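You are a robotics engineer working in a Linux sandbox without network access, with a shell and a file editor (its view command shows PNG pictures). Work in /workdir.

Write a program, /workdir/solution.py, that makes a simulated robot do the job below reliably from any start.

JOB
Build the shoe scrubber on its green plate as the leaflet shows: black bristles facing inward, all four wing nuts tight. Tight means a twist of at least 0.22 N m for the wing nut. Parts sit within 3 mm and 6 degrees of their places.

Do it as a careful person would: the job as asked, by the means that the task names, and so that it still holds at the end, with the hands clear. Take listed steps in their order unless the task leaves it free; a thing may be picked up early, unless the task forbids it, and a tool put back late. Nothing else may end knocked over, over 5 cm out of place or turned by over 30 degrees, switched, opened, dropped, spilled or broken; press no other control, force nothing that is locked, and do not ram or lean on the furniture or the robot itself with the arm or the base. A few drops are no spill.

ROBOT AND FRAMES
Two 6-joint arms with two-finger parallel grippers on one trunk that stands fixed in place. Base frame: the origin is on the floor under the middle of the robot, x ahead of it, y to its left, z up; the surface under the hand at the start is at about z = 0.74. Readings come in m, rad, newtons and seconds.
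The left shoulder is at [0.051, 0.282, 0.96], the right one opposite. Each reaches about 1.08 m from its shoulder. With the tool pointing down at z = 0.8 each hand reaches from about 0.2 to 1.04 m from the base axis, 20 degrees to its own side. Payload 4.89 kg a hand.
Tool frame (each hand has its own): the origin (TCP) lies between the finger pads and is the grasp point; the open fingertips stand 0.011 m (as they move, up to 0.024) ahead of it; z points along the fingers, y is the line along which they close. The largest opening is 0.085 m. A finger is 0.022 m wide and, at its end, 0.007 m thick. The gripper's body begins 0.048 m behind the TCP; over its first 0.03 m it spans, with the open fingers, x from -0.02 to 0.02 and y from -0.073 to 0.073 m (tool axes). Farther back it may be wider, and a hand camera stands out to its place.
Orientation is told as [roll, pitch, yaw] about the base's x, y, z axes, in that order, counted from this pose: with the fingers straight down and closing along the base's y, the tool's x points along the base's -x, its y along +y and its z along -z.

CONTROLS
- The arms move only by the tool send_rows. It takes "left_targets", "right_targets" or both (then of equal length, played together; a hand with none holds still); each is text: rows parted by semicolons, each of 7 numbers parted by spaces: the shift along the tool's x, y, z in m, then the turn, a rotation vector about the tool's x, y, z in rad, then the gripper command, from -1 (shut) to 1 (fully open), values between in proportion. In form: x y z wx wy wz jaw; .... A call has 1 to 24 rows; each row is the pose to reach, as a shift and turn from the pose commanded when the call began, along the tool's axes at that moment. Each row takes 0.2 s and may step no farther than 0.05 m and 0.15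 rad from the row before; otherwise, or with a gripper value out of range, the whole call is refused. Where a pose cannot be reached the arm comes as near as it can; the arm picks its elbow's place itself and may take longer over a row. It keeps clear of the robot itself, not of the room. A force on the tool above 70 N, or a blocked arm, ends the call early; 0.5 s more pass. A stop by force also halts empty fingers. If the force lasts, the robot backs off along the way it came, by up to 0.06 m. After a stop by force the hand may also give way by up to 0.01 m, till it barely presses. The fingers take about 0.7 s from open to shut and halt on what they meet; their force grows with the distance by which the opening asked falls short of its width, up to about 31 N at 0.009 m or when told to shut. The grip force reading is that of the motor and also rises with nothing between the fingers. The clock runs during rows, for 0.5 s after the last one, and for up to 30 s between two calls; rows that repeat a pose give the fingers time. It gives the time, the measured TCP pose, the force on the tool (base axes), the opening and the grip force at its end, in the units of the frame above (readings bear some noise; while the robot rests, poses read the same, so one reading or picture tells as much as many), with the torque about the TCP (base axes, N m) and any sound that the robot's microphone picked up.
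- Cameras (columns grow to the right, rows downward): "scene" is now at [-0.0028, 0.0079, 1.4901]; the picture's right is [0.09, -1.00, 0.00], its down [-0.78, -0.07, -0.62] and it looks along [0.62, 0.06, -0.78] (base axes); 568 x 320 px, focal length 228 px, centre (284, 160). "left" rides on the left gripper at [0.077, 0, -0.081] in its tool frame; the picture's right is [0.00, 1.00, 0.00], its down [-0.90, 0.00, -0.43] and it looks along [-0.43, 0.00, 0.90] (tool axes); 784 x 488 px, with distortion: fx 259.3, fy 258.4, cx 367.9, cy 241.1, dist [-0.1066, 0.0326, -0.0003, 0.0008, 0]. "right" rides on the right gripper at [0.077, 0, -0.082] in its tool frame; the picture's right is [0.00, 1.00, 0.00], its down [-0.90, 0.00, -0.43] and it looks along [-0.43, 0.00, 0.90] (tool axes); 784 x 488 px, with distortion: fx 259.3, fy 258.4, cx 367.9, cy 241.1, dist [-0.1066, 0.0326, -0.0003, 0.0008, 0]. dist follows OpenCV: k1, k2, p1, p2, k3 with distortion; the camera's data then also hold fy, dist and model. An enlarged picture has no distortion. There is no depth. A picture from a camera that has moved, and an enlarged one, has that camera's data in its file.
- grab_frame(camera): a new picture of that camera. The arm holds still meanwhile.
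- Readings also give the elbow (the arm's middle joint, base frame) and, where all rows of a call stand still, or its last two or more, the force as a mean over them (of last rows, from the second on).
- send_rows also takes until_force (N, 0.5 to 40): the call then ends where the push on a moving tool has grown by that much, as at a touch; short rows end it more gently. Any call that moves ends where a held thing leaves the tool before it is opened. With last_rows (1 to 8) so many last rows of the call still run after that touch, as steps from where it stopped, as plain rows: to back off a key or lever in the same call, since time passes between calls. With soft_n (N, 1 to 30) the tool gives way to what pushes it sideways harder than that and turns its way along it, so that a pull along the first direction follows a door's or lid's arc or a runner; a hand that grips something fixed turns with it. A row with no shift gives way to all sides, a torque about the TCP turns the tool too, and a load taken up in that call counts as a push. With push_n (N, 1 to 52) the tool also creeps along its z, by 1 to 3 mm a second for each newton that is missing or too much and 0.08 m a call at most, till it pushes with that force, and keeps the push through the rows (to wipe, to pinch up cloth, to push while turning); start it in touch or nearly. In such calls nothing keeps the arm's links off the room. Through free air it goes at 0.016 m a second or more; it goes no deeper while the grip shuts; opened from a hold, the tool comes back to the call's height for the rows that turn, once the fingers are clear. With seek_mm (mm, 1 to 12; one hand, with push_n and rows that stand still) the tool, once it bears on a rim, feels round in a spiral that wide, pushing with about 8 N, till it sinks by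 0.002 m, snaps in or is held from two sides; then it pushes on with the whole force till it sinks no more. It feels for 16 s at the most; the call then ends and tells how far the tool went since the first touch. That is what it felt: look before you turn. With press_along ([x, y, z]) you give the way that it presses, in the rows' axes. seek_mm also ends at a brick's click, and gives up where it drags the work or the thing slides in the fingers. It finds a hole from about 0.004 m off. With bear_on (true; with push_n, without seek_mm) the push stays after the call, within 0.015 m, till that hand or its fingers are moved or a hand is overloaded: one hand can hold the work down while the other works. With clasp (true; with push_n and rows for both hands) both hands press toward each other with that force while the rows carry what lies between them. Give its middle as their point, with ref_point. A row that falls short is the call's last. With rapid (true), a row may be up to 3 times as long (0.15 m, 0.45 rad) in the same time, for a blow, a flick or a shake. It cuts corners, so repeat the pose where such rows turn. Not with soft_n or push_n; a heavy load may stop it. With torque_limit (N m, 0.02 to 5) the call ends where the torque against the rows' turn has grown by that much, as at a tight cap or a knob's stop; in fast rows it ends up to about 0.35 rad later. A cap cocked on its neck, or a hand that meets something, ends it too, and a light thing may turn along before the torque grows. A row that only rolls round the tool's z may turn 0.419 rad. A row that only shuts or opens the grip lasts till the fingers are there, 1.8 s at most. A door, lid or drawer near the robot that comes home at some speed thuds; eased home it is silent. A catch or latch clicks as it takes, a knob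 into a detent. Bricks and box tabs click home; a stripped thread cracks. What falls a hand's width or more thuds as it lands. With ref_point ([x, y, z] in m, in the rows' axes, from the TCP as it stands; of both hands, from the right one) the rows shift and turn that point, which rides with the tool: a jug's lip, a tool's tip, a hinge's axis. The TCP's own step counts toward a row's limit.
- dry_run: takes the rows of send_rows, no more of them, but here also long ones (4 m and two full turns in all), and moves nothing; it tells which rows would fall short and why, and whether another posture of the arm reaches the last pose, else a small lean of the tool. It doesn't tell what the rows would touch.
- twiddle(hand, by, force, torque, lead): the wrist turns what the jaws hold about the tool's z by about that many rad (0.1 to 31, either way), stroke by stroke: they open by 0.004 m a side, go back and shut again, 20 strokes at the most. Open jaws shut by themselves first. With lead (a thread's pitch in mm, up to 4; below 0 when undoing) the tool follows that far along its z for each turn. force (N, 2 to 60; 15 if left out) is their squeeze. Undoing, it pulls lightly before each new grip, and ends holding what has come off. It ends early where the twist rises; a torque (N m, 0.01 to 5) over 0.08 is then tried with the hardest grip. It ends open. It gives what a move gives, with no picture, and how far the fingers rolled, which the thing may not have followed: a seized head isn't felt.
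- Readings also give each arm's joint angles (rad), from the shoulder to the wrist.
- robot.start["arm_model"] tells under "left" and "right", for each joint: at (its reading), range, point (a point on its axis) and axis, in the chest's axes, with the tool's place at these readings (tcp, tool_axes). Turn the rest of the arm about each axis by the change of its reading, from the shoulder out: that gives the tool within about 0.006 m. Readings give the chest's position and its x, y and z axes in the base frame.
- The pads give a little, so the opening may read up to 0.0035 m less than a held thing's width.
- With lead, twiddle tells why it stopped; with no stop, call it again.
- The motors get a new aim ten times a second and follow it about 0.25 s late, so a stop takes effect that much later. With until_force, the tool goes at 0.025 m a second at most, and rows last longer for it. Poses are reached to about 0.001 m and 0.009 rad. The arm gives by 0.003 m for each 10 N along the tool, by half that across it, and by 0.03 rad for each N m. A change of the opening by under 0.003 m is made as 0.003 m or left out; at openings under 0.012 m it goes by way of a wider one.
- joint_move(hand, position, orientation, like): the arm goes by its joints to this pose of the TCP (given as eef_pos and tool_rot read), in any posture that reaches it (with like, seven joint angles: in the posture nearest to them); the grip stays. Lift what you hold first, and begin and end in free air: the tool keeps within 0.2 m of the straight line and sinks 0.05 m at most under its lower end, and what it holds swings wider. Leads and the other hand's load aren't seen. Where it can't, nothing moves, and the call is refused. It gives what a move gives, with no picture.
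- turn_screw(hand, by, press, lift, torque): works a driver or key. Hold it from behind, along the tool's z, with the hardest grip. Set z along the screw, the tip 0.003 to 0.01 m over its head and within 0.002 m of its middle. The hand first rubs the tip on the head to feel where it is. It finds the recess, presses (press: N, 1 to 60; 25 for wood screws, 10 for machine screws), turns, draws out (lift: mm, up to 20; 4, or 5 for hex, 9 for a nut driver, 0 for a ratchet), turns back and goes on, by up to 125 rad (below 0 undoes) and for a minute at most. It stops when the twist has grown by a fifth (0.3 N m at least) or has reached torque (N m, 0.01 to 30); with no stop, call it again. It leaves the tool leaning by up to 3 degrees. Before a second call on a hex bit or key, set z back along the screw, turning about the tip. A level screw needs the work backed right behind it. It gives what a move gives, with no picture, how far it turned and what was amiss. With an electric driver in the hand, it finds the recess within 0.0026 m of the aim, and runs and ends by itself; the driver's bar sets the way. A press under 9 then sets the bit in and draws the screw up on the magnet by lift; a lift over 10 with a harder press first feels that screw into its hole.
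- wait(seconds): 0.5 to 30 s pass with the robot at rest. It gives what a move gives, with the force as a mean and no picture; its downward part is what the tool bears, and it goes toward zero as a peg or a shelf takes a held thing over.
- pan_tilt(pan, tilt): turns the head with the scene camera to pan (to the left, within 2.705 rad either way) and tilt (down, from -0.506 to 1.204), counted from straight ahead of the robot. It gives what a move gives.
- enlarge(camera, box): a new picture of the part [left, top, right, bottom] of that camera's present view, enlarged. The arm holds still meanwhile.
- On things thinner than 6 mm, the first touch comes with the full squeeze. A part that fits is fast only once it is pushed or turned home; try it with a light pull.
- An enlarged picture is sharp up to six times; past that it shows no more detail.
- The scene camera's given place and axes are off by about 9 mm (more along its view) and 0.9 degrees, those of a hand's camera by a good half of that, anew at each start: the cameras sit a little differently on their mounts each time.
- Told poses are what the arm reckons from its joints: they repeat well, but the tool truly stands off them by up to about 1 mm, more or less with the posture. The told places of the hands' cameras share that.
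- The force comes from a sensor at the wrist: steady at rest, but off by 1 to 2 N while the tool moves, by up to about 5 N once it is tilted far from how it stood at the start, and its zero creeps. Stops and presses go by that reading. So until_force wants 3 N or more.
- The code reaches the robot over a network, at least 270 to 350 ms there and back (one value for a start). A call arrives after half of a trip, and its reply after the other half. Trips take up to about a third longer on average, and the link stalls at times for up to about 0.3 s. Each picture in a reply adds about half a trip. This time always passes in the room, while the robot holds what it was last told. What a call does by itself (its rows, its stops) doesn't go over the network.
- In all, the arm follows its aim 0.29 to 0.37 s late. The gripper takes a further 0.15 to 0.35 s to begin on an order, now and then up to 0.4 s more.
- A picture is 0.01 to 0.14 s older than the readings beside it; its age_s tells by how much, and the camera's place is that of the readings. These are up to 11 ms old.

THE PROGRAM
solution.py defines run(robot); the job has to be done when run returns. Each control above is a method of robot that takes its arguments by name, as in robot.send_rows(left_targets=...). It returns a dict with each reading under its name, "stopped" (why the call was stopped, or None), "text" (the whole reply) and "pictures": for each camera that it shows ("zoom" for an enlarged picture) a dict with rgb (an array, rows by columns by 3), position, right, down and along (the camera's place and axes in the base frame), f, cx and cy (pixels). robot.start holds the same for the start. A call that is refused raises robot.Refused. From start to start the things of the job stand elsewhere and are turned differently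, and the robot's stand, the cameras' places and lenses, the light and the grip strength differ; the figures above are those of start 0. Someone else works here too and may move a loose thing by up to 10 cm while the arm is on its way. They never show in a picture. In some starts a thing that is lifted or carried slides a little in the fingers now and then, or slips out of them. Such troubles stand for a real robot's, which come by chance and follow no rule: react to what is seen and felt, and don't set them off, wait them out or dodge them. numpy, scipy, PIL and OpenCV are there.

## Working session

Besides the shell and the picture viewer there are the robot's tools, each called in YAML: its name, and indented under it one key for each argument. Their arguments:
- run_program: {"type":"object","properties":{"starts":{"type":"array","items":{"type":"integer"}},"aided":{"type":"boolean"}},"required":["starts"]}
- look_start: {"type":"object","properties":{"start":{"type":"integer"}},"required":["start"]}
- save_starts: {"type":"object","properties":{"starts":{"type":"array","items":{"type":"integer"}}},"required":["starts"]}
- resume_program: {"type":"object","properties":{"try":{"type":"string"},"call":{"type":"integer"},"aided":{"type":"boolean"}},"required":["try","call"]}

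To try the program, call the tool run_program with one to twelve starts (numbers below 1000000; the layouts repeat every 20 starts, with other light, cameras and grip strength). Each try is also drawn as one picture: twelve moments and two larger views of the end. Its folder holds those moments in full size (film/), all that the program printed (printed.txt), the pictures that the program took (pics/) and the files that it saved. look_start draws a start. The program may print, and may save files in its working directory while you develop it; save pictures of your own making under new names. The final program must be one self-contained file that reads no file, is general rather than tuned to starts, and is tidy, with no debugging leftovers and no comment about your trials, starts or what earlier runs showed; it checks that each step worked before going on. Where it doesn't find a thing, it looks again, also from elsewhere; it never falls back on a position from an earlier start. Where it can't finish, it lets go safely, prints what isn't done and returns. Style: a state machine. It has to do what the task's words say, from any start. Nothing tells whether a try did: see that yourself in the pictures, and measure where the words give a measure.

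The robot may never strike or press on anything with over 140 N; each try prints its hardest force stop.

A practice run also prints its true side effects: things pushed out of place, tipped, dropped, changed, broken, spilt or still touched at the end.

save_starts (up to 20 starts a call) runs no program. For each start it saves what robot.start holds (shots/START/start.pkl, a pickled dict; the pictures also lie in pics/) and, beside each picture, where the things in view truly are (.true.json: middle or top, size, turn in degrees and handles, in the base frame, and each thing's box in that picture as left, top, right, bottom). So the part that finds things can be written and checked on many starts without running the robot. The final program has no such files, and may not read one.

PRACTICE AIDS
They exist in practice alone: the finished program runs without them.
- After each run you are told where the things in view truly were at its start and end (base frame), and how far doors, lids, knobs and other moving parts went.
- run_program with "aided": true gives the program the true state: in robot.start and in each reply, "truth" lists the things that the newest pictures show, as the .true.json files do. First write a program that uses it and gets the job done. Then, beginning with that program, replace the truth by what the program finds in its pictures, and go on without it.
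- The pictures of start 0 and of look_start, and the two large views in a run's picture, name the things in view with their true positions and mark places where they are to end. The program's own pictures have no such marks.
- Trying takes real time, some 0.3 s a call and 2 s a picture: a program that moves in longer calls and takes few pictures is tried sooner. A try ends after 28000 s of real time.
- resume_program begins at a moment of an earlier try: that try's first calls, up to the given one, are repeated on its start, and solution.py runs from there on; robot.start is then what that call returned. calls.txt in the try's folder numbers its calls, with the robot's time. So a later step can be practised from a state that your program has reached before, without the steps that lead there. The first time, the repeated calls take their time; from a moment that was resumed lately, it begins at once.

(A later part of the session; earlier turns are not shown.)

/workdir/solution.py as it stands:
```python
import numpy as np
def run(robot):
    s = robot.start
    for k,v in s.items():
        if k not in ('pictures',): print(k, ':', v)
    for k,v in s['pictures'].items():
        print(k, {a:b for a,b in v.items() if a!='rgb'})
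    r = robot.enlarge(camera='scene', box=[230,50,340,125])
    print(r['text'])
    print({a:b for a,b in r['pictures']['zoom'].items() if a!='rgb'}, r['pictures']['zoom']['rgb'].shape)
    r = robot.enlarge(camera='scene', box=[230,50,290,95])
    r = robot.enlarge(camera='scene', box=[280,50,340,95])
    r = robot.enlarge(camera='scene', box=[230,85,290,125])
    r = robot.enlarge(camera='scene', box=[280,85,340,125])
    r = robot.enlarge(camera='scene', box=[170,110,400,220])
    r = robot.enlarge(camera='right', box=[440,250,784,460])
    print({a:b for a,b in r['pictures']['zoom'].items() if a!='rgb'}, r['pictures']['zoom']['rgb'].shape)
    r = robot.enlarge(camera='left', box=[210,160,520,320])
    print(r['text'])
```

View /workdir/pics/a.png

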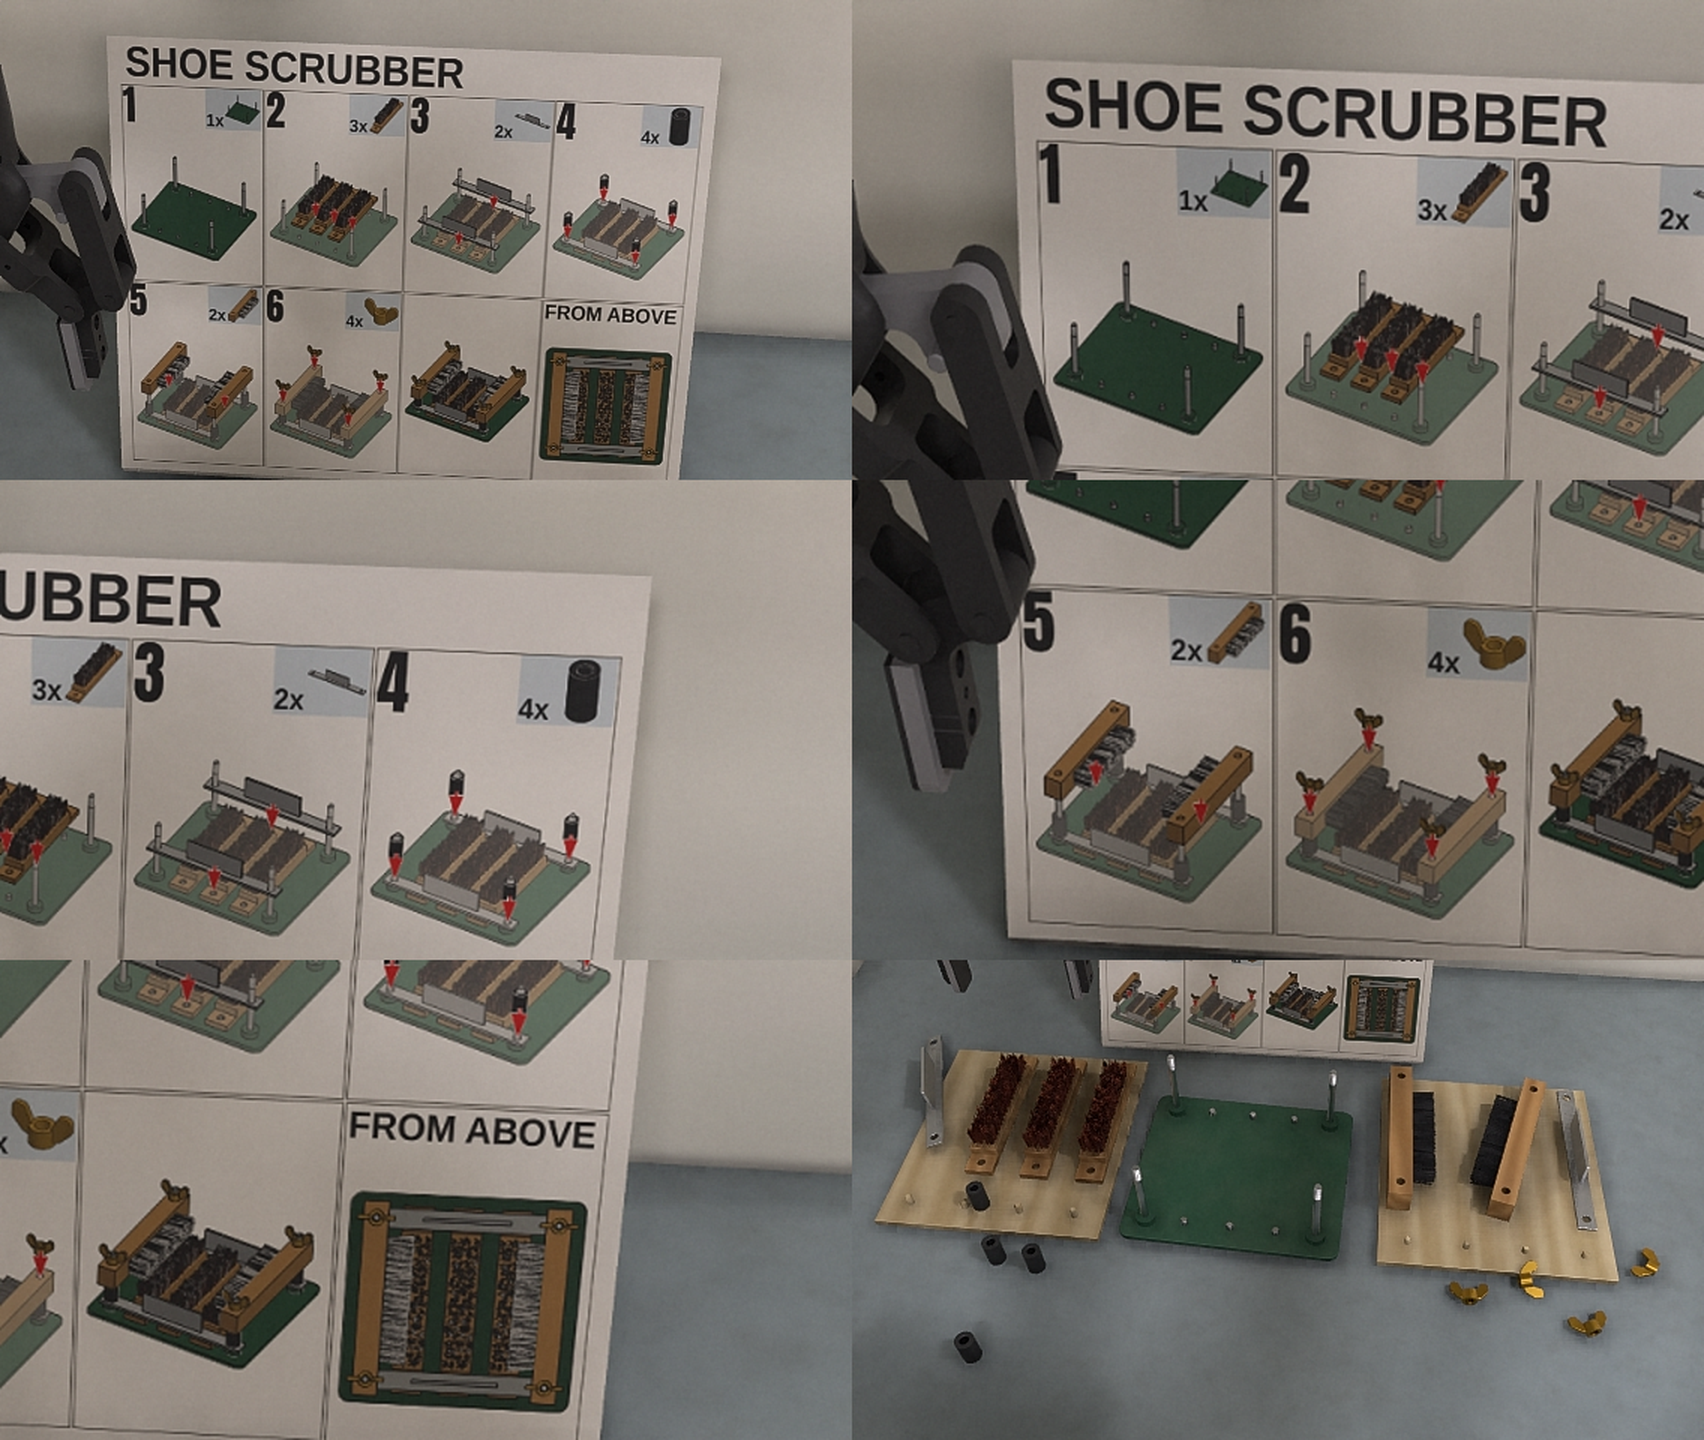

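```bash
cd /workdir; cat > lay.py <<'EOF'
import json,pickle
for s in range(20):
    d={}
    for c in ('scene','left','right'):
        for t in json.load(open(f'shots/{s}/pics/000_{c}.true.json'))['things']:
            d[(t['name'],tuple(t['centre']))]=t
    st=pickle.load(open(f'shots/{s}/start.pkl','rb'))
    print('== start',s,len(d),st['left_eef_pos'],st['right_eef_pos'],st['chest position'],st['head pan, tilt'])
    names={}
    for t in d.values(): names.setdefault(t['name'],[]).append(t)
    for n,ts in names.items():
        print('  ',n[:10],ts[0]['size'],' | '.join('%.3f %.3f %.3f y%d t%d'%(*t['centre'],t['yaw'],t['tilt']) for t in ts))
EOF
python3 lay.py
```

```text
== start 0 16 [0.4987, 0.2559, 1.0942] [0.6297, -0.2836, 1.1131] [-0.0001, -0.0, 0.96] [0.094, 0.899]
   green scru [0.24, 0.216, 0.098] 0.612 0.112 0.789 y-92 t0
   red bottom [0.032, 0.192, 0.04] 0.672 0.282 0.769 y-90 t0 | 0.672 0.346 0.769 y-90 t0 | 0.672 0.410 0.769 y-90 t0
   scraper ba [0.212, 0.02, 0.034] 0.708 0.513 0.765 y21 t10 | 0.670 -0.270 0.766 y0 t0
   black side [0.053, 0.2, 0.03] 0.672 -0.080 0.764 y-90 t0 | 0.671 -0.188 0.764 y75 t0
   spacer sle [0.019, 0.019, 0.03] 0.359 0.348 0.755 y-157 t0 | 0.473 0.358 0.755 y9 t0 | 0.466 0.313 0.755 y-103 t0 | 0.535 0.394 0.764 y-105 t0
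   wing nut [0.039, 0.016, 0.022] 0.495 -0.203 0.748 y13 t86 | 0.474 -0.140 0.748 y91 t90 | 0.527 -0.327 0.748 y149 t90 | 0.449 -0.258 0.748 y109 t90
== start 1 16 [0.6281, 0.2375, 1.121] [0.498, -0.2574, 1.1174] [-0.0002, -0.0002, 0.96] [-0.106, 0.899]
   green scru [0.24, 0.216, 0.098] 0.610 0.006 0.789 y-91 t0
   red bottom [0.032, 0.192, 0.04] 0.683 0.193 0.769 y-85 t0 | 0.678 0.257 0.769 y-85 t0 | 0.673 0.320 0.769 y-85 t0
   scraper ba [0.212, 0.02, 0.034] 0.665 0.390 0.766 y5 t0 | 0.759 -0.431 0.746 y-179 t105
   black side [0.053, 0.2, 0.03] 0.672 -0.180 0.764 y-90 t0 | 0.715 -0.280 0.764 y107 t0
   spacer sle [0.019, 0.019, 0.03] 0.523 0.283 0.764 y166 t0 | 0.409 0.184 0.755 y164 t0 | 0.409 0.263 0.755 y-107 t0 | 0.470 0.313 0.755 y-5 t0
   wing nut [0.039, 0.016, 0.022] 0.490 -0.205 0.748 y-33 t95 | 0.449 -0.290 0.748 y-168 t90 | 0.518 -0.425 0.748 y-146 t90 | 0.471 -0.364 0.748 y108 t90
== start 2 16 [0.5261, 0.1931, 1.0826] [0.6347, -0.3475, 1.098] [0.0, 0.0001, 0.96] [0.077, 0.815]
   green scru [0.24, 0.216, 0.098] 0.691 0.067 0.789 y3 t0
   red bottom [0.032, 0.192, 0.04] 0.772 0.232 0.769 y-90 t0 | 0.772 0.296 0.769 y-90 t0 | 0.772 0.360 0.769 y-90 t0
   scraper ba [0.212, 0.02, 0.034] 0.831 0.442 0.766 y179 t0 | 0.797 -0.338 0.766 y-158 t0
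   black side [0.053, 0.2, 0.03] 0.772 -0.130 0.764 y-90 t0 | 0.850 -0.222 0.764 y-106 t0
   spacer sle [0.019, 0.019, 0.03] 0.483 0.243 0.755 y23 t0 | 0.558 0.273 0.755 y150 t0 | 0.571 0.409 0.749 y96 t90 | 0.605 0.335 0.764 y-160 t0
   wing nut [0.039, 0.016, 0.022] 0.554 -0.128 0.748 y-166 t90 | 0.554 -0.316 0.748 y-145 t90 | 0.619 -0.240 0.757 y-125 t90 | 0.630 -0.313 0.760 y0 t0
== start 3 16 [0.5134, 0.2258, 1.0642] [0.5931, -0.2507, 1.0186] [-0.0002, -0.0, 0.96] [0.051, 0.908]
   green scru [0.24, 0.216, 0.098] 0.636 0.057 0.789 y-84 t0
   red bottom [0.032, 0.192, 0.04] 0.672 0.232 0.769 y-90 t0 | 0.672 0.296 0.769 y-90 t0 | 0.672 0.360 0.769 y-90 t0
   scraper ba [0.212, 0.02, 0.034] 0.717 0.404 0.766 y-1 t0 | 0.765 -0.384 0.746 y179 t105
   black side [0.053, 0.2, 0.03] 0.672 -0.130 0.764 y-90 t0 | 0.672 -0.220 0.764 y-90 t0
   spacer sle [0.019, 0.019, 0.03] 0.369 0.276 0.755 y131 t0 | 0.570 0.417 0.764 y20 t0 | 0.460 0.308 0.755 y137 t0 | 0.534 0.406 0.764 y-170 t0
   wing nut [0.039, 0.016, 0.022] 0.440 -0.162 0.748 y57 t90 | 0.458 -0.344 0.748 y6 t90 | 0.493 -0.255 0.748 y179 t90 | 0.457 -0.219 0.748 y-3 t90
== start 4 16 [0.543, 0.3355, 1.1204] [0.6345, -0.1901, 1.0476] [-0.0001, -0.0001, 0.9602] [0.04, 0.805]
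   green scru [0.24, 0.216, 0.098] 0.696 0.111 0.789 y-6 t0
   red bottom [0.032, 0.192, 0.04] 0.822 0.282 0.769 y-90 t0 | 0.822 0.346 0.769 y-90 t0 | 0.822 0.410 0.769 y-90 t0
   scraper ba [0.212, 0.02, 0.034] 0.817 0.465 0.766 y-177 t0 | 0.821 -0.303 0.765 y-53 t5
   black side [0.053, 0.2, 0.03] 0.822 -0.080 0.764 y-90 t0 | 0.915 -0.150 0.764 y-91 t0
   spacer sle [0.019, 0.019, 0.03] 0.613 0.285 0.755 y89 t0 | 0.657 0.348 0.764 y78 t0 | 0.609 0.337 0.755 y79 t0 | 0.556 0.310 0.755 y-138 t0
   wing nut [0.039, 0.016, 0.022] 0.628 -0.065 0.748 y-113 t90 | 0.624 -0.320 0.748 y148 t90 | 0.585 -0.191 0.748 y80 t90 | 0.618 -0.137 0.748 y-25 t90
== start 5 16 [0.6064, 0.181, 1.0588] [0.6802, -0.3721, 1.0376] [-0.0002, -0.0003, 0.9601] [-0.003, 0.829]
   green scru [0.24, 0.216, 0.098] 0.735 -0.046 0.789 y-91 t0
   red bottom [0.032, 0.192, 0.04] 0.778 0.133 0.769 y-86 t0 | 0.774 0.197 0.769 y-86 t0 | 0.769 0.261 0.769 y-86 t0
   scraper ba [0.212, 0.02, 0.034] 0.847 0.357 0.766 y-160 t0 | 0.770 -0.420 0.766 y0 t0
   black side [0.053, 0.2, 0.03] 0.772 -0.245 0.764 y-102 t0 | 0.872 -0.366 0.764 y91 t0
   spacer sle [0.019, 0.019, 0.03] 0.582 0.196 0.749 y93 t90 | 0.664 0.296 0.764 y-175 t0 | 0.582 0.176 0.749 y98 t90 | 0.636 0.128 0.764 y-86 t0
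   wing nut [0.039, 0.016, 0.022] 0.570 -0.284 0.748 y-92 t90 | 0.553 -0.456 0.748 y46 t90 | 0.534 -0.228 0.748 y-81 t90 | 0.612 -0.460 0.748 y-176 t90
== start 6 16 [0.5538, 0.0867, 1.1046] [0.6672, -0.4357, 1.0906] [0.0002, 0.0001, 0.96] [-0.051, 0.948]
   green scru [0.24, 0.216, 0.098] 0.570 0.006 0.789 y-92 t0
   red bottom [0.032, 0.192, 0.04] 0.622 0.182 0.769 y-90 t0 | 0.622 0.246 0.769 y-90 t0 | 0.622 0.310 0.769 y-90 t0
   scraper ba [0.212, 0.02, 0.034] 0.620 0.380 0.766 y0 t0 | 0.620 -0.370 0.766 y0 t0
   black side [0.053, 0.2, 0.03] 0.622 -0.180 0.764 y-90 t0 | 0.622 -0.270 0.764 y-90 t0
   spacer sle [0.019, 0.019, 0.03] 0.420 0.344 0.749 y96 t90 | 0.379 0.188 0.755 y19 t0 | 0.396 0.367 0.755 y49 t0 | 0.359 0.232 0.755 y88 t0
   wing nut [0.039, 0.016, 0.022] 0.433 -0.404 0.748 y46 t90 | 0.382 -0.292 0.748 y118 t90 | 0.464 -0.230 0.757 y165 t90 | 0.425 -0.279 0.748 y69 t90
== start 7 16 [0.6123, 0.3293, 1.0731] [0.5248, -0.1966, 1.0981] [0.0, 0.0, 0.96] [0.012, 0.771]
   green scru [0.24, 0.216, 0.098] 0.797 0.059 0.789 y-87 t0
   red bottom [0.032, 0.192, 0.04] 0.822 0.232 0.769 y-90 t0 | 0.822 0.296 0.769 y-90 t0 | 0.918 0.347 0.769 y86 t0
   scraper ba [0.212, 0.02, 0.034] 0.863 0.428 0.766 y174 t0 | 0.844 -0.330 0.766 y-155 t0
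   black side [0.053, 0.2, 0.03] 0.822 -0.130 0.764 y-90 t0 | 0.822 -0.220 0.764 y-90 t0
   spacer sle [0.019, 0.019, 0.03] 0.715 0.362 0.764 y-78 t0 | 0.703 0.402 0.764 y110 t0 | 0.589 0.409 0.755 y-138 t0 | 0.629 0.434 0.755 y178 t0
   wing nut [0.039, 0.016, 0.022] 0.618 -0.238 0.748 y-178 t90 | 0.587 -0.138 0.748 y-114 t90 | 0.612 -0.196 0.748 y29 t90 | 0.685 -0.231 0.757 y15 t90
== start 8 16 [0.574, 0.1872, 1.0308] [0.5181, -0.214, 1.0148] [-0.0, -0.0, 0.9599] [-0.124, 0.911]
   green scru [0.24, 0.216, 0.098] 0.658 0.005 0.789 y-84 t0
   red bottom [0.032, 0.192, 0.04] 0.722 0.182 0.769 y-90 t0 | 0.722 0.246 0.769 y-90 t0 | 0.743 0.337 0.769 y-89 t0
   scraper ba [0.212, 0.02, 0.034] 0.720 0.380 0.766 y0 t0 | 0.711 -0.389 0.766 y33 t0
   black side [0.053, 0.2, 0.03] 0.722 -0.180 0.764 y-90 t0 | 0.722 -0.270 0.764 y-90 t0
   spacer sle [0.019, 0.019, 0.03] 0.534 0.241 0.749 y86 t90 | 0.530 0.310 0.749 y-87 t90 | 0.440 0.356 0.755 y-113 t0 | 0.389 0.203 0.755 y20 t0
   wing nut [0.039, 0.016, 0.022] 0.529 -0.206 0.748 y2 t90 | 0.500 -0.254 0.748 y-121 t90 | 0.517 -0.428 0.748 y-17 t90 | 0.581 -0.391 0.757 y172 t90
== start 9 16 [0.5016, 0.2497, 1.1164] [0.6326, -0.2806, 1.1054] [0.0001, 0.0001, 0.9599] [0.094, 0.813]
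   green scru [0.24, 0.216, 0.098] 0.731 0.067 0.789 y-1 t0
   red bottom [0.032, 0.192, 0.04] 0.772 0.232 0.769 y-90 t0 | 0.772 0.296 0.769 y-90 t0 | 0.772 0.360 0.769 y-90 t0
   scraper ba [0.212, 0.02, 0.034] 0.770 0.430 0.766 y0 t0 | 0.869 -0.339 0.766 y34 t0
   black side [0.053, 0.2, 0.03] 0.772 -0.130 0.764 y-90 t0 | 0.772 -0.220 0.764 y-90 t0
   spacer sle [0.019, 0.019, 0.03] 0.631 0.274 0.764 y102 t0 | 0.500 0.430 0.755 y-83 t0 | 0.467 0.255 0.755 y-175 t0 | 0.556 0.322 0.755 y-67 t0
   wing nut [0.039, 0.016, 0.022] 0.618 -0.358 0.748 y9 t129 | 0.556 -0.293 0.748 y168 t90 | 0.546 -0.117 0.748 y166 t90 | 0.614 -0.274 0.757 y54 t90
== start 10 16 [0.576, 0.3127, 1.119] [0.6152, -0.2981, 1.077] [0.0001, 0.0001, 0.96] [0.03, 0.892]
   green scru [0.24, 0.216, 0.098] 0.698 0.042 0.789 y-90 t0
   red bottom [0.032, 0.192, 0.04] 0.722 0.232 0.769 y-90 t0 | 0.722 0.296 0.769 y-90 t0 | 0.722 0.360 0.769 y-90 t0
   scraper ba [0.212, 0.02, 0.034] 0.752 0.458 0.766 y158 t10 | 0.720 -0.320 0.766 y0 t0
   black side [0.053, 0.2, 0.03] 0.722 -0.129 0.764 y-90 t0 | 0.722 -0.219 0.764 y-90 t0
   spacer sle [0.019, 0.019, 0.03] 0.507 0.259 0.755 y143 t0 | 0.575 0.410 0.764 y132 t0 | 0.383 0.354 0.755 y54 t0 | 0.531 0.352 0.749 y93 t90
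   wing nut [0.039, 0.016, 0.022] 0.522 -0.295 0.748 y-115 t90 | 0.499 -0.149 0.748 y-121 t90 | 0.586 -0.387 0.748 y-141 t90 | 0.554 -0.137 0.757 y93 t90
== start 11 16 [0.5931, 0.1821, 1.0389] [0.5122, -0.2298, 1.02] [-0.0001, -0.0, 0.9598] [-0.021, 0.815]
   green scru [0.24, 0.216, 0.098] 0.757 -0.009 0.789 y-179 t0
   red bottom [0.032, 0.192, 0.04] 0.801 0.155 0.769 y-100 t0 | 0.772 0.237 0.769 y-91 t0 | 0.773 0.301 0.769 y-91 t0
   scraper ba [0.212, 0.02, 0.034] 0.844 0.392 0.766 y-162 t0 | 0.800 -0.357 0.766 y161 t0
   black side [0.053, 0.2, 0.03] 0.772 -0.180 0.764 y-90 t0 | 0.772 -0.270 0.764 y-90 t0
   spacer sle [0.019, 0.019, 0.03] 0.618 0.370 0.764 y179 t0 | 0.505 0.198 0.755 y-58 t0 | 0.585 0.221 0.749 y93 t90 | 0.496 0.260 0.755 y92 t0
   wing nut [0.039, 0.016, 0.022] 0.562 -0.253 0.748 y-87 t90 | 0.620 -0.189 0.757 y18 t90 | 0.606 -0.430 0.748 y-90 t90 | 0.572 -0.374 0.748 y65 t90
== start 12 16 [0.6913, 0.2323, 1.0308] [0.6505, -0.3446, 1.1017] [-0.0001, 0.0001, 0.9601] [0.052, 0.878]
   green scru [0.24, 0.216, 0.098] 0.687 0.051 0.789 y-91 t0
   red bottom [0.032, 0.192, 0.04] 0.724 0.233 0.769 y-89 t0 | 0.723 0.297 0.769 y-89 t0 | 0.722 0.361 0.769 y-89 t0
   scraper ba [0.212, 0.02, 0.034] 0.607 0.493 0.746 y-178 t105 | 0.766 -0.317 0.766 y163 t0
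   black side [0.053, 0.2, 0.03] 0.722 -0.130 0.764 y-90 t0 | 0.722 -0.220 0.764 y-90 t0
   spacer sle [0.019, 0.019, 0.03] 0.396 0.230 0.755 y65 t0 | 0.579 0.386 0.764 y-43 t0 | 0.576 0.337 0.764 y98 t0 | 0.476 0.375 0.755 y166 t0
   wing nut [0.039, 0.016, 0.022] 0.534 -0.117 0.747 y-43 t120 | 0.490 -0.178 0.748 y-30 t90 | 0.564 -0.210 0.757 y107 t90 | 0.564 -0.374 0.748 y53 t90
== start 13 16 [0.5389, 0.3268, 1.0492] [0.5375, -0.1599, 1.0344] [-0.0001, 0.0, 0.9602] [0.195, 0.855]
   green scru [0.24, 0.216, 0.098] 0.702 0.144 0.789 y-89 t0
   red bottom [0.032, 0.192, 0.04] 0.756 0.312 0.769 y-85 t0 | 0.722 0.396 0.769 y-90 t0 | 0.722 0.460 0.769 y-90 t0
   scraper ba [0.212, 0.02, 0.034] 0.816 0.544 0.766 y-9 t0 | 0.645 -0.210 0.766 y170 t0
   black side [0.053, 0.2, 0.03] 0.722 -0.030 0.764 y-90 t0 | 0.722 -0.120 0.764 y-90 t0
   spacer sle [0.019, 0.019, 0.03] 0.492 0.496 0.755 y176 t0 | 0.456 0.456 0.755 y-171 t0 | 0.525 0.410 0.749 y-76 t90 | 0.580 0.440 0.764 y6 t0
   wing nut [0.039, 0.016, 0.022] 0.486 0.005 0.748 y-178 t90 | 0.521 -0.119 0.748 y-64 t90 | 0.578 -0.069 0.757 y94 t90 | 0.575 -0.266 0.748 y169 t90
== start 14 16 [0.659, 0.1692, 1.0324] [0.5611, -0.3339, 1.0319] [0.0001, 0.0002, 0.96] [-0.033, 0.972]
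   green scru [0.24, 0.216, 0.098] 0.588 -0.001 0.789 y-92 t0
   red bottom [0.032, 0.192, 0.04] 0.622 0.182 0.769 y-90 t0 | 0.622 0.246 0.769 y-90 t0 | 0.622 0.310 0.769 y-90 t0
   scraper ba [0.212, 0.02, 0.034] 0.562 0.386 0.766 y-1 t0 | 0.648 -0.385 0.766 y-16 t0
   black side [0.053, 0.2, 0.03] 0.622 -0.180 0.764 y-90 t0 | 0.622 -0.270 0.764 y-90 t0
   spacer sle [0.019, 0.019, 0.03] 0.494 0.325 0.764 y27 t0 | 0.309 0.181 0.755 y21 t0 | 0.367 0.195 0.755 y-140 t0 | 0.471 0.263 0.764 y40 t0
   wing nut [0.039, 0.016, 0.022] 0.486 -0.227 0.757 y-28 t90 | 0.480 -0.417 0.748 y-4 t90 | 0.394 -0.214 0.748 y68 t90 | 0.422 -0.302 0.748 y-156 t90
== start 15 16 [0.5302, 0.1815, 1.0663] [0.5046, -0.2433, 1.0833] [-0.0001, 0.0, 0.9598] [0.124, 0.862]
   green scru [0.24, 0.216, 0.098] 0.661 0.002 0.789 y-86 t0
   red bottom [0.032, 0.192, 0.04] 0.724 0.186 0.769 y-91 t0 | 0.725 0.250 0.769 y-91 t0 | 0.726 0.314 0.769 y-91 t0
   scraper ba [0.212, 0.02, 0.034] 0.598 0.417 0.765 y-155 t9 | 0.720 -0.370 0.766 y0 t0
   black side [0.053, 0.2, 0.03] 0.722 -0.180 0.764 y-90 t0 | 0.741 -0.286 0.764 y86 t0
   spacer sle [0.019, 0.019, 0.03] 0.445 0.213 0.755 y-69 t0 | 0.598 0.328 0.764 y115 t0 | 0.512 0.209 0.755 y129 t0 | 0.543 0.321 0.755 y172 t0
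   wing nut [0.039, 0.016, 0.022] 0.505 -0.301 0.748 y114 t90 | 0.487 -0.146 0.748 y-104 t90 | 0.546 -0.193 0.748 y37 t85 | 0.571 -0.288 0.757 y-170 t90
== start 16 16 [0.6241, 0.3449, 1.0797] [0.5302, -0.1825, 1.0397] [-0.0001, 0.0001, 0.9601] [0.105, 0.927]
   green scru [0.24, 0.216, 0.098] 0.602 0.053 0.789 y-93 t0
   red bottom [0.032, 0.192, 0.04] 0.628 0.237 0.769 y-89 t0 | 0.626 0.301 0.769 y-89 t0 | 0.624 0.365 0.769 y-89 t0
   scraper ba [0.212, 0.02, 0.034] 0.676 0.446 0.766 y8 t0 | 0.620 -0.320 0.766 y0 t0
   black side [0.053, 0.2, 0.03] 0.622 -0.130 0.764 y-90 t0 | 0.697 -0.230 0.764 y-101 t0
   spacer sle [0.019, 0.019, 0.03] 0.465 0.400 0.764 y152 t0 | 0.281 0.261 0.755 y12 t0 | 0.435 0.336 0.749 y100 t90 | 0.410 0.251 0.755 y151 t0
   wing nut [0.039, 0.016, 0.022] 0.386 -0.236 0.748 y-13 t90 | 0.388 -0.320 0.748 y69 t90 | 0.431 -0.344 0.748 y-88 t90 | 0.470 -0.152 0.757 y-85 t90
== start 17 16 [0.5825, 0.4678, 1.0446] [0.6078, -0.1692, 1.0603] [-0.0001, 0.0002, 0.9601] [0.162, 0.873]
   green scru [0.24, 0.216, 0.098] 0.622 0.155 0.789 y-90 t0
   red bottom [0.032, 0.192, 0.04] 0.672 0.332 0.769 y-90 t0 | 0.672 0.396 0.769 y-90 t0 | 0.701 0.486 0.769 y88 t0
   scraper ba [0.212, 0.02, 0.034] 0.668 0.549 0.766 y-175 t0 | 0.753 -0.243 0.766 y38 t0
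   black side [0.053, 0.2, 0.03] 0.672 -0.030 0.764 y-90 t0 | 0.672 -0.120 0.764 y-90 t0
   spacer sle [0.019, 0.019, 0.03] 0.422 0.494 0.755 y61 t0 | 0.404 0.397 0.755 y-112 t0 | 0.449 0.403 0.755 y-104 t0 | 0.451 0.452 0.755 y105 t0
   wing nut [0.039, 0.016, 0.022] 0.484 -0.145 0.748 y76 t90 | 0.469 -0.030 0.748 y163 t90 | 0.536 -0.098 0.757 y-177 t90 | 0.442 -0.076 0.748 y43 t90
== start 18 16 [0.4712, 0.0547, 1.123] [0.5714, -0.4281, 1.0167] [-0.0001, 0.0, 0.96] [-0.03, 0.894]
   green scru [0.24, 0.216, 0.098] 0.607 -0.046 0.789 y165 t0
   red bottom [0.032, 0.192, 0.04] 0.622 0.132 0.769 y-90 t0 | 0.622 0.196 0.769 y-90 t0 | 0.622 0.260 0.769 y-90 t0
   scraper ba [0.212, 0.02, 0.034] 0.620 0.330 0.766 y0 t0 | 0.620 -0.420 0.766 y0 t0
   black side [0.053, 0.2, 0.03] 0.622 -0.230 0.764 y-90 t0 | 0.665 -0.336 0.764 y88 t0
   spacer sle [0.019, 0.019, 0.03] 0.480 0.323 0.764 y-90 t0 | 0.402 0.132 0.755 y150 t0 | 0.474 0.157 0.764 y-178 t0 | 0.406 0.183 0.755 y7 t0
   wing nut [0.039, 0.016, 0.022] 0.467 -0.404 0.757 y-106 t90 | 0.421 -0.459 0.748 y-11 t90 | 0.480 -0.351 0.760 y0 t0 | 0.440 -0.293 0.748 y-118 t128
== start 19 16 [0.6271, 0.3589, 1.1073] [0.6738, -0.2528, 1.0622] [-0.0002, 0.0001, 0.9599] [0.22, 0.862]
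   green scru [0.24, 0.216, 0.098] 0.615 0.111 0.789 y-173 t0
   red bottom [0.032, 0.192, 0.04] 0.722 0.281 0.769 y-90 t0 | 0.722 0.345 0.769 y-90 t0 | 0.723 0.409 0.769 y-90 t0
   scraper ba [0.212, 0.02, 0.034] 0.561 0.541 0.746 y-177 t105 | 0.804 -0.265 0.766 y170 t0
   black side [0.053, 0.2, 0.03] 0.724 -0.075 0.764 y-90 t0 | 0.724 -0.165 0.764 y-90 t0
   spacer sle [0.019, 0.019, 0.03] 0.485 0.297 0.755 y48 t0 | 0.467 0.342 0.755 y35 t0 | 0.558 0.329 0.764 y56 t0 | 0.411 0.362 0.755 y-105 t0
   wing nut [0.039, 0.016, 0.022] 0.506 -0.125 0.748 y-175 t90 | 0.518 -0.068 0.748 y96 t90 | 0.585 -0.148 0.757 y171 t90 | 0.569 -0.052 0.757 y-165 t90
```

```bash
cd /workdir; python3 -c "
from PIL import Image
W=Image.new('RGB',(568*3,320*4))
for i in range(12): W.paste(Image.open(f'shots/{i}/pics/000_scene.png'),((i%3)*568,(i//3)*320))
W.save('pics/a.png')
"
```

```text
(no output)
```

View /workdir/pics/a.png

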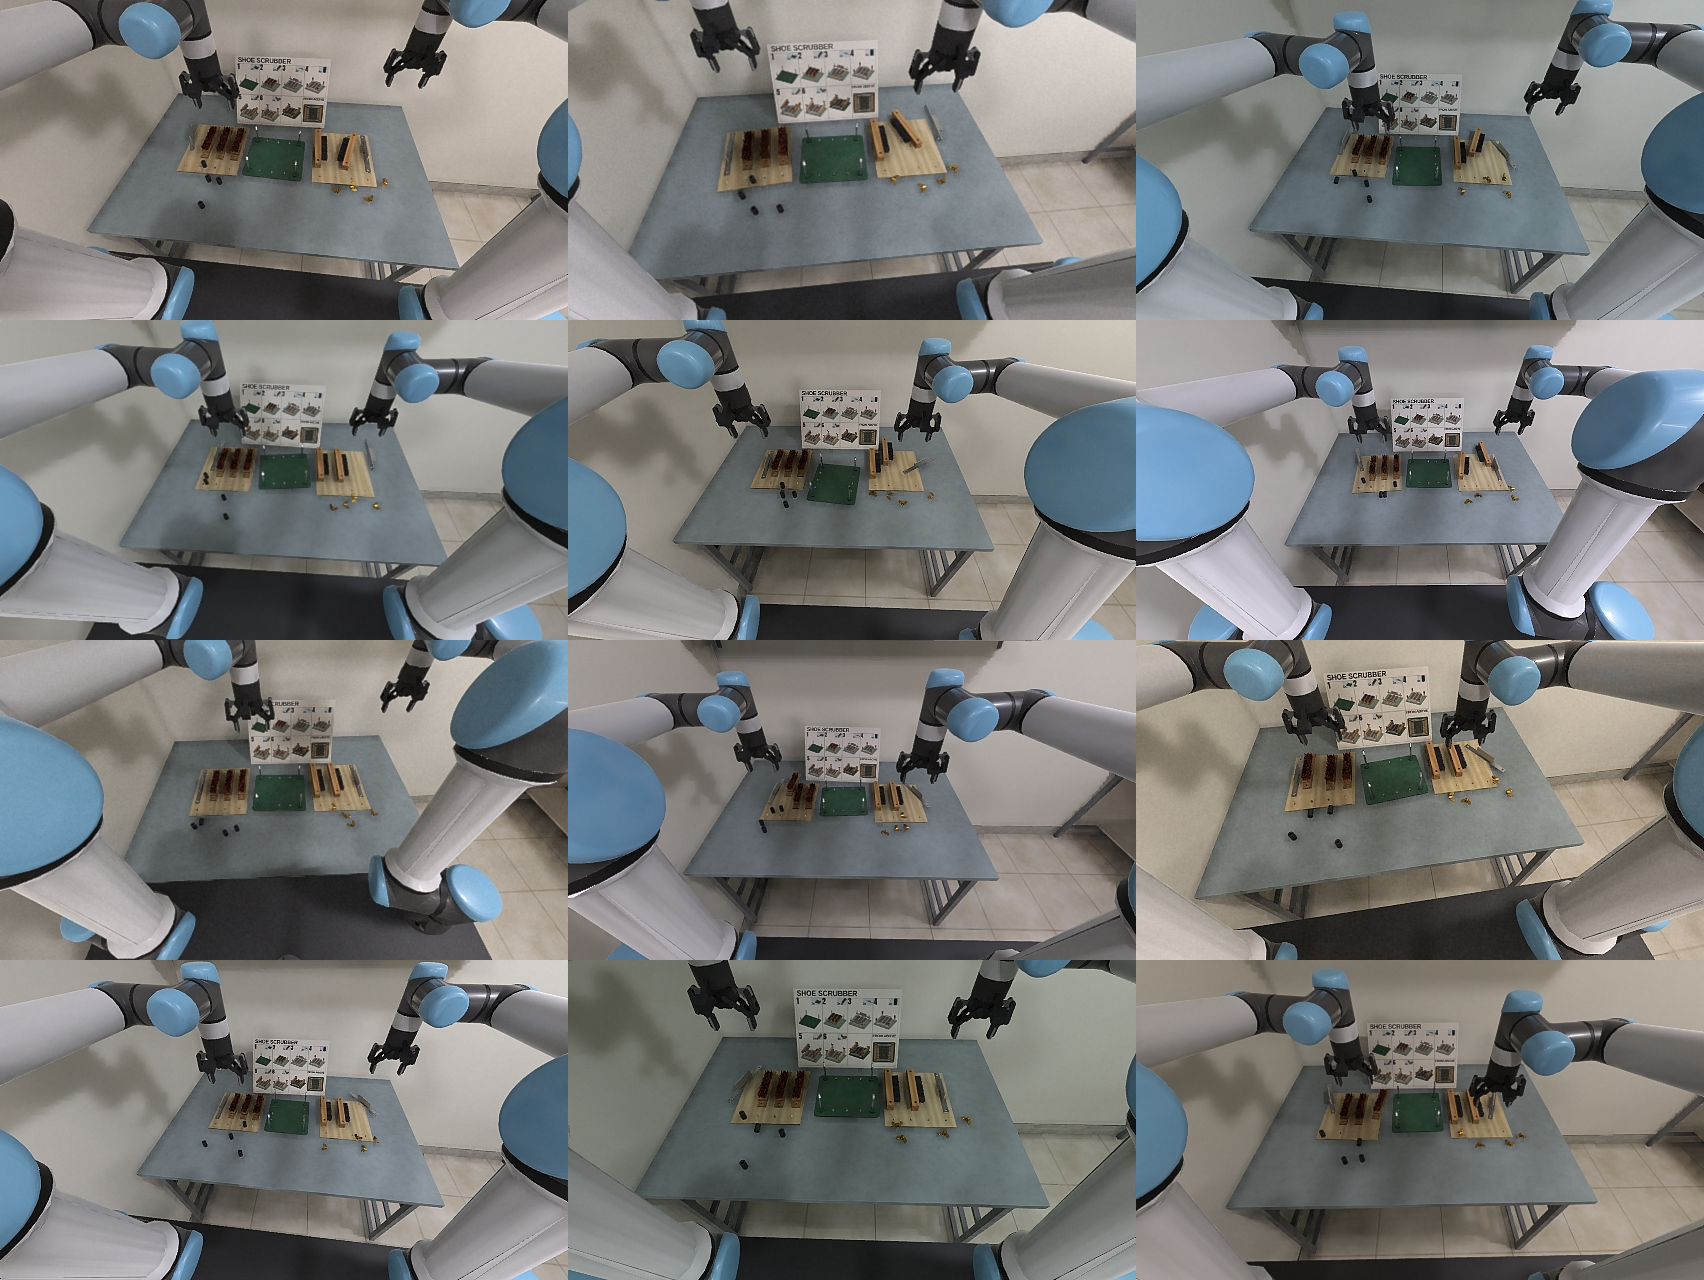

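```bash
mkdir -p /workdir/dev; cd /workdir; cat > dev/base0.py <<'EOF'
import numpy as np, time, pickle
from scipy.spatial.transform import Rotation as Rot
R0=np.diag([-1.,1,-1])
def rpy2R(r): return Rot.from_euler('xyz',r).as_matrix()@R0
def down(yaw=0,pitch=0,roll=0): return rpy2R([roll,pitch,yaw])
class Rb:
    def __init__(s,robot):
        s.r=robot; s.last=robot.start; s.jaw={'left':1.,'right':1.}
        s.cmd={h:s.pose(h) for h in ('left','right')}
        s.shots=[]
    def pose(s,h): return np.array(s.last[h+'_eef_pos']), rpy2R(s.last[h+'_tool_rot'])
    def call(s,name,**k):
        t=time.time()
        r=getattr(s.r,name)(**k)
        print(name,{a:b for a,b in k.items() if 'targets' not in a},'real %.1f'%(time.time()-t),'clock',r.get('clock'),'stopped',r['stopped'],list(r['pictures']))
        if 'left_eef_pos' in r: s.last=r
        return r
    def move(s,h,p,R=None,jaw=None,step=0.04,astep=0.14,hold=0,**k):
        p0,Q0=s.cmd[h]; p=np.array(p,float)
        if R is None: R=Q0
        if jaw is None: jaw=s.jaw[h]
        s.jaw[h]=jaw
        d=p-p0; w=Rot.from_matrix(Q0.T@R).as_rotvec()
        n=max(1,int(np.ceil(max(np.linalg.norm(d)/step,np.linalg.norm(w)/astep))))
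        poses=[(p0+d*(i+1)/n,Q0@Rot.from_rotvec(w*(i+1)/n).as_matrix()) for i in range(n)]
        poses+=[poses[-1]]*hold
        while poses:
            ch,poses=poses[:24],poses[24:]
            p0,Q0=s.cmd[h]
            rows=';'.join(' '.join('%.5f'%v for v in [*(Q0.T@(a-p0)),*Rot.from_matrix(Q0.T@B).as_rotvec(),jaw]) for a,B in ch)
            r=s.call('send_rows',**{h+'_targets':rows},**k)
            s.cmd[h]=ch[-1]
            if r['stopped']:
                s.cmd[h]=s.pose(h); break
        a,B=s.pose(h)
        print('   err mm',np.round((a-p)*1000,1),'rad',np.round(Rot.from_matrix(B@R.T).as_rotvec(),4),'F',r[h+'_ft_force'],'T',r[h+'_torque'],'w',r[h+'_width'],r[h+'_grasp_force'])
        return r
    def zoom(s,h,box,tag=''):
        r=s.call('enlarge',camera=h,box=[int(b) for b in box])
        return r['pictures']['zoom']
EOF
cat dev/base0.py > solution.py; cat >> solution.py <<'EOF'
def run(robot):
    b=Rb(robot)
    r=b.move('left',[0.612,0.112,0.93],down(0))
    print(r['text'])
    r=b.call('grab_frame',camera='left'); print(r['text']); print(r.keys())
    b.zoom('left',[168,50,568,300])
    r=b.move('left',[0.60,0.35,0.86],down(0))
    b.zoom('left',[168,50,568,300])
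    r=b.move('right',[0.50,-0.23,0.84],down(0))
    b.zoom('right',[168,50,568,300])
    r=b.move('right',[0.68,-0.18,0.88],down(0))
    b.zoom('right',[168,50,568,300])
    r=b.call('wait',seconds=0.5); print(r['text'])
    r=b.call('dry_run',right_targets='0 0 0.1 0 0 0 1; -0.6 0 0.1 0 0 0 1'); print(r['text']); print(r.keys())
EOF
```

```text
(no output)
```

run_program:
  starts: [0]

```text
start 0: the program ran to its end; ended at 14 s after 11 calls; force stops 0; side effects: none; picture: runs/003_start0/film.png
truly, at the start (base frame, m): green scrubber plate middle [0.612, 0.112, 0.789], turned -92.0 degrees; red bottom brush middle [0.672, 0.282, 0.769], turned -90.0 degrees; red bottom brush middle [0.672, 0.346, 0.769], turned -90.0 degrees; red bottom brush middle [0.672, 0.41, 0.769], turned -90.0 degrees; scraper bar middle [0.708, 0.513, 0.765], turned 21.0 degrees; black side brush middle [0.672, -0.08, 0.764], turned -90.0 degrees; scraper bar middle [0.67, -0.27, 0.766], turned 0.0 degrees; black side brush middle [0.671, -0.188, 0.764], turned 75.0 degrees; spacer sleeve middle [0.359, 0.348, 0.755], turned -157.0 degrees; spacer sleeve middle [0.473, 0.358, 0.755], turned 9.0 degrees; spacer sleeve middle [0.466, 0.313, 0.755], turned -103.0 degrees; spacer sleeve middle [0.535, 0.394, 0.764], turned -105.0 degrees; wing nut middle [0.495, -0.203, 0.748], turned 13.0 degrees; wing nut middle [0.474, -0.14, 0.748], turned 91.0 degrees; wing nut middle [0.527, -0.327, 0.748], turned 149.0 degrees; wing nut middle [0.449, -0.258, 0.748], turned 109.0 degrees
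truly, at the end (base frame, m): green scrubber plate middle [0.612, 0.112, 0.789], turned -92.0 degrees; red bottom brush middle [0.672, 0.282, 0.769], turned -90.0 degrees; red bottom brush middle [0.634, 0.357, 0.769], turned -90.0 degrees; red bottom brush middle [0.672, 0.41, 0.769], turned -90.0 degrees; scraper bar middle [0.708, 0.513, 0.765], turned 21.0 degrees; black side brush middle [0.672, -0.08, 0.764], turned -90.0 degrees; scraper bar middle [0.67, -0.27, 0.766], turned 0.0 degrees; black side brush middle [0.671, -0.188, 0.764], turned 75.0 degrees; spacer sleeve middle [0.359, 0.348, 0.755], turned -157.0 degrees; spacer sleeve middle [0.473, 0.358, 0.755], turned 9.0 degrees; spacer sleeve middle [0.466, 0.313, 0.755], turned -103.0 degrees; spacer sleeve middle [0.535, 0.394, 0.764], turned -106.0 degrees; wing nut middle [0.495, -0.203, 0.748], turned 13.0 degrees; wing nut middle [0.474, -0.14, 0.748], turned 91.0 degrees; wing nut middle [0.527, -0.327, 0.748], turned 149.0 degrees; wing nut middle [0.449, -0.258, 0.748], turned 109.0 degrees
 -0.1, 0.1]
right_torque: [0.01, -0.06, -0.02]
right_width: 0.0852
right_grasp_force: 0.0
right_joint angles: [0.005, 0.187, 0.0, 1.442, 1.627, 1.571, 0.005]
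right_elbow: [0.1389, -0.4131, 1.3782]
left joints allow a turn about the tool's z of: [3.316, -2.618]
chest position: [0.0, -0.0, 0.96]
chest axes: [[1.0, -0.0001, 0.0], [0.0001, 1.0, 0.0], [0.0, 0.0, 1.0]]
head pan, tilt: [0.094, 0.899]
grab_frame {'camera': 'left'} real 1.0 clock None stopped None ['left']
taken
dict_keys(['stopped', 'text', 'taken', 'pictures'])
enlarge {'camera': 'left', 'box': [168, 50, 568, 300]} real 1.0 clock None stopped None ['zoom']
send_rows {} real 1.9 clock 5.7 stopped None []
   err mm [-0.1  0.1 -0.3] rad [-0.003  0.002  0.   ] F [-0.2, -0.3, -0.2] T [0.05, -0.04, 0.0] w 0.0852 0.1
enlarge {'camera': 'left', 'box': [168, 50, 568, 300]} real 1.0 clock None stopped None ['zoom']
send_rows {} real 1.6 clock 8.7 stopped None []
   err mm [0.2 0.  0.4] rad [0. 0. 0.] F [0.7, -0.5, 0.0] T [0.08, 0.09, 0.01] w 0.0852 0.0
enlarge {'camera': 'right', 'box': [168, 50, 568, 300]} real 0.8 clock None stopped None ['zoom']
send_rows {} real 1.3 clock 11.2 stopped None []
   err mm [ 0.1  0.5 -0.3] rad [0.    0.003 0.   ] F [-0.6, 0.0, 0.5] T [0.0, -0.1, -0.01] w 0.0852 0.0
enlarge {'camera': 'right', 'box': [168, 50, 568, 300]} real 0.9 clock None stopped None ['zoom']
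wait {'seconds': 0.5} real 0.8 clock 13.0 stopped None []
clock: 13.0
left_eef_pos: [0.6001, 0.3497, 0.8598]
left_tool_rot: [0.0, 0.002, 0.002]
left_ft_force: [-0.1, 0.0, 0.0]
left_mean force: [-0.26, 0.0, 0.02]
left_torque: [0.01, -0.02, 0.0]
left_width: 0.0852
left_grasp_force: 0.0
left_joint angles: [-0.119, 0.325, 0.0, 1.974, 2.299, 1.571, -0.119]
left_elbow: [0.1951, 0.4292, 1.363]
right_eef_pos: [0.6798, -0.1798, 0.8798]
right_tool_rot: [0.0, 0.0, 0.0]
right_ft_force: [-0.9, -0.1, 0.8]
right_mean force: [-0.8, 0.1, 0.62]
right_torque: [0.0, -0.14, 0.0]
right_width: 0.0852
right_grasp_force: 0.0
right_joint angles: [0.168, 0.534, 0.0, 1.583, 2.117, 1.571, 0.168]
right_elbow: [0.272, -0.377, 1.3259]
chest position: [-0.0001, -0.0, 0.96]
chest axes: [[1.0, 0.0, 0.0], [0.0, 1.0, 0.0], [0.0, 0.0, 1.0]]
head pan, tilt: [0.094, 0.899]
dry_run {} real 0.3 clock None stopped None []
right hand would fall short: row 2 (row 2: joint 3 at its end (1 is at the shoulder); short by 0.326 m and 0.0 rad; no clear posture reaches the last pose from here)
dict_keys(['stopped', 'text', 'right hand would fall short', 'pictures'])
```

```bash
cd /workdir; cat runs/002_start0/printed.txt; ls runs/002_start0/pics
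```

```text
cat: runs/002_start0/printed.txt: No such file or directory
ls: cannot access 'runs/002_start0/pics': No such file or directory
```

```bash
cd /workdir; head -30 runs/003_start0/printed.txt; ls runs/003_start0/pics; cat > dev/mont.py <<'EOF'
import sys
from PIL import Image, ImageDraw
def mont(files,cols=2,scale=1.0,out='/workdir/pics/a.png',rot=False):
    ims=[Image.open(f).convert('RGB') for f in files]
    if rot: ims=[m.rotate(180) for m in ims]
    w=int(max(m.width for m in ims)*scale); h=int(max(m.height for m in ims)*scale)
    W=Image.new('RGB',(w*cols,h*((len(ims)+cols-1)//cols)))
    for i,m in enumerate(ims):
        m=m.resize((int(m.width*scale),int(m.height*scale)),Image.LANCZOS)
        ImageDraw.Draw(m).text((3,3),files[i].split('/')[-1],fill=(255,255,0))
        W.paste(m,((i%cols)*w,(i//cols)*h))
    W.save(out)
if __name__=='__main__':
    mont(sys.argv[3:],int(sys.argv[1]),float(sys.argv[2]))
EOF
python3 dev/mont.py 2 1 runs/003_start0/pics/00[1-9]*.png
```

```text
send_rows {} real 1.3 clock 2.3 stopped None []
   err mm [-0.3 -0.4 -0.4] rad [0.002 0.003 0.002] F [0.1, -0.1, 0.4] T [0.02, 0.01, 0.02] w 0.0852 0.1
clock: 2.3
left_eef_pos: [0.6117, 0.1116, 0.9296]
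left_tool_rot: [0.002, 0.003, 0.002]
left_ft_force: [0.1, -0.1, 0.4]
left_torque: [0.02, 0.01, 0.02]
left_width: 0.0852
left_grasp_force: 0.1
left_joint angles: [0.297, 0.41, 0.0, 1.632, 2.039, 1.573, 0.297]
left_elbow: [0.22, 0.3641, 1.35]
right_eef_pos: [0.6297, -0.2836, 1.113]
right_tool_rot: [0.0, 0.0, 0.0]
right_ft_force: [-0.4, -0.1, 0.1]
right_torque: [0.01, -0.06, -0.02]
right_width: 0.0852
right_grasp_force: 0.0
right_joint angles: [0.005, 0.187, 0.0, 1.442, 1.627, 1.571, 0.005]
right_elbow: [0.1389, -0.4131, 1.3782]
left joints allow a turn about the tool's z of: [3.316, -2.618]
chest position: [0.0, -0.0, 0.96]
chest axes: [[1.0, -0.0001, 0.0], [0.0001, 1.0, 0.0], [0.0, 0.0, 1.0]]
head pan, tilt: [0.094, 0.899]
grab_frame {'camera': 'left'} real 1.0 clock None stopped None ['left']
taken
dict_keys(['stopped', 'text', 'taken', 'pictures'])
enlarge {'camera': 'left', 'box': [168, 50, 568, 300]} real 1.0 clock None stopped None ['zoom']
send_rows {} real 1.9 clock 5.7 stopped None []
   err mm [-0.1  0.1 -0.3] rad [-0.003  0.002  0.   ] F [-0.2, -0.3, -0.2] T [0.05, -0.04, 0.0] w 0.0852 0.1
enlarge {'camera': 'left', 'box': [168, 50, 568, 300]} real 1.0 clock None stopped None ['zoom']
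000_left.json
000_left.png
000_right.json
000_right.png
000_scene.json
000_scene.png
002_left.json
002_left.png
003_zoom.json
003_zoom.png
006_zoom.json
006_zoom.png
008_zoom.json
008_zoom.png
011_zoom.json
011_zoom.png
```

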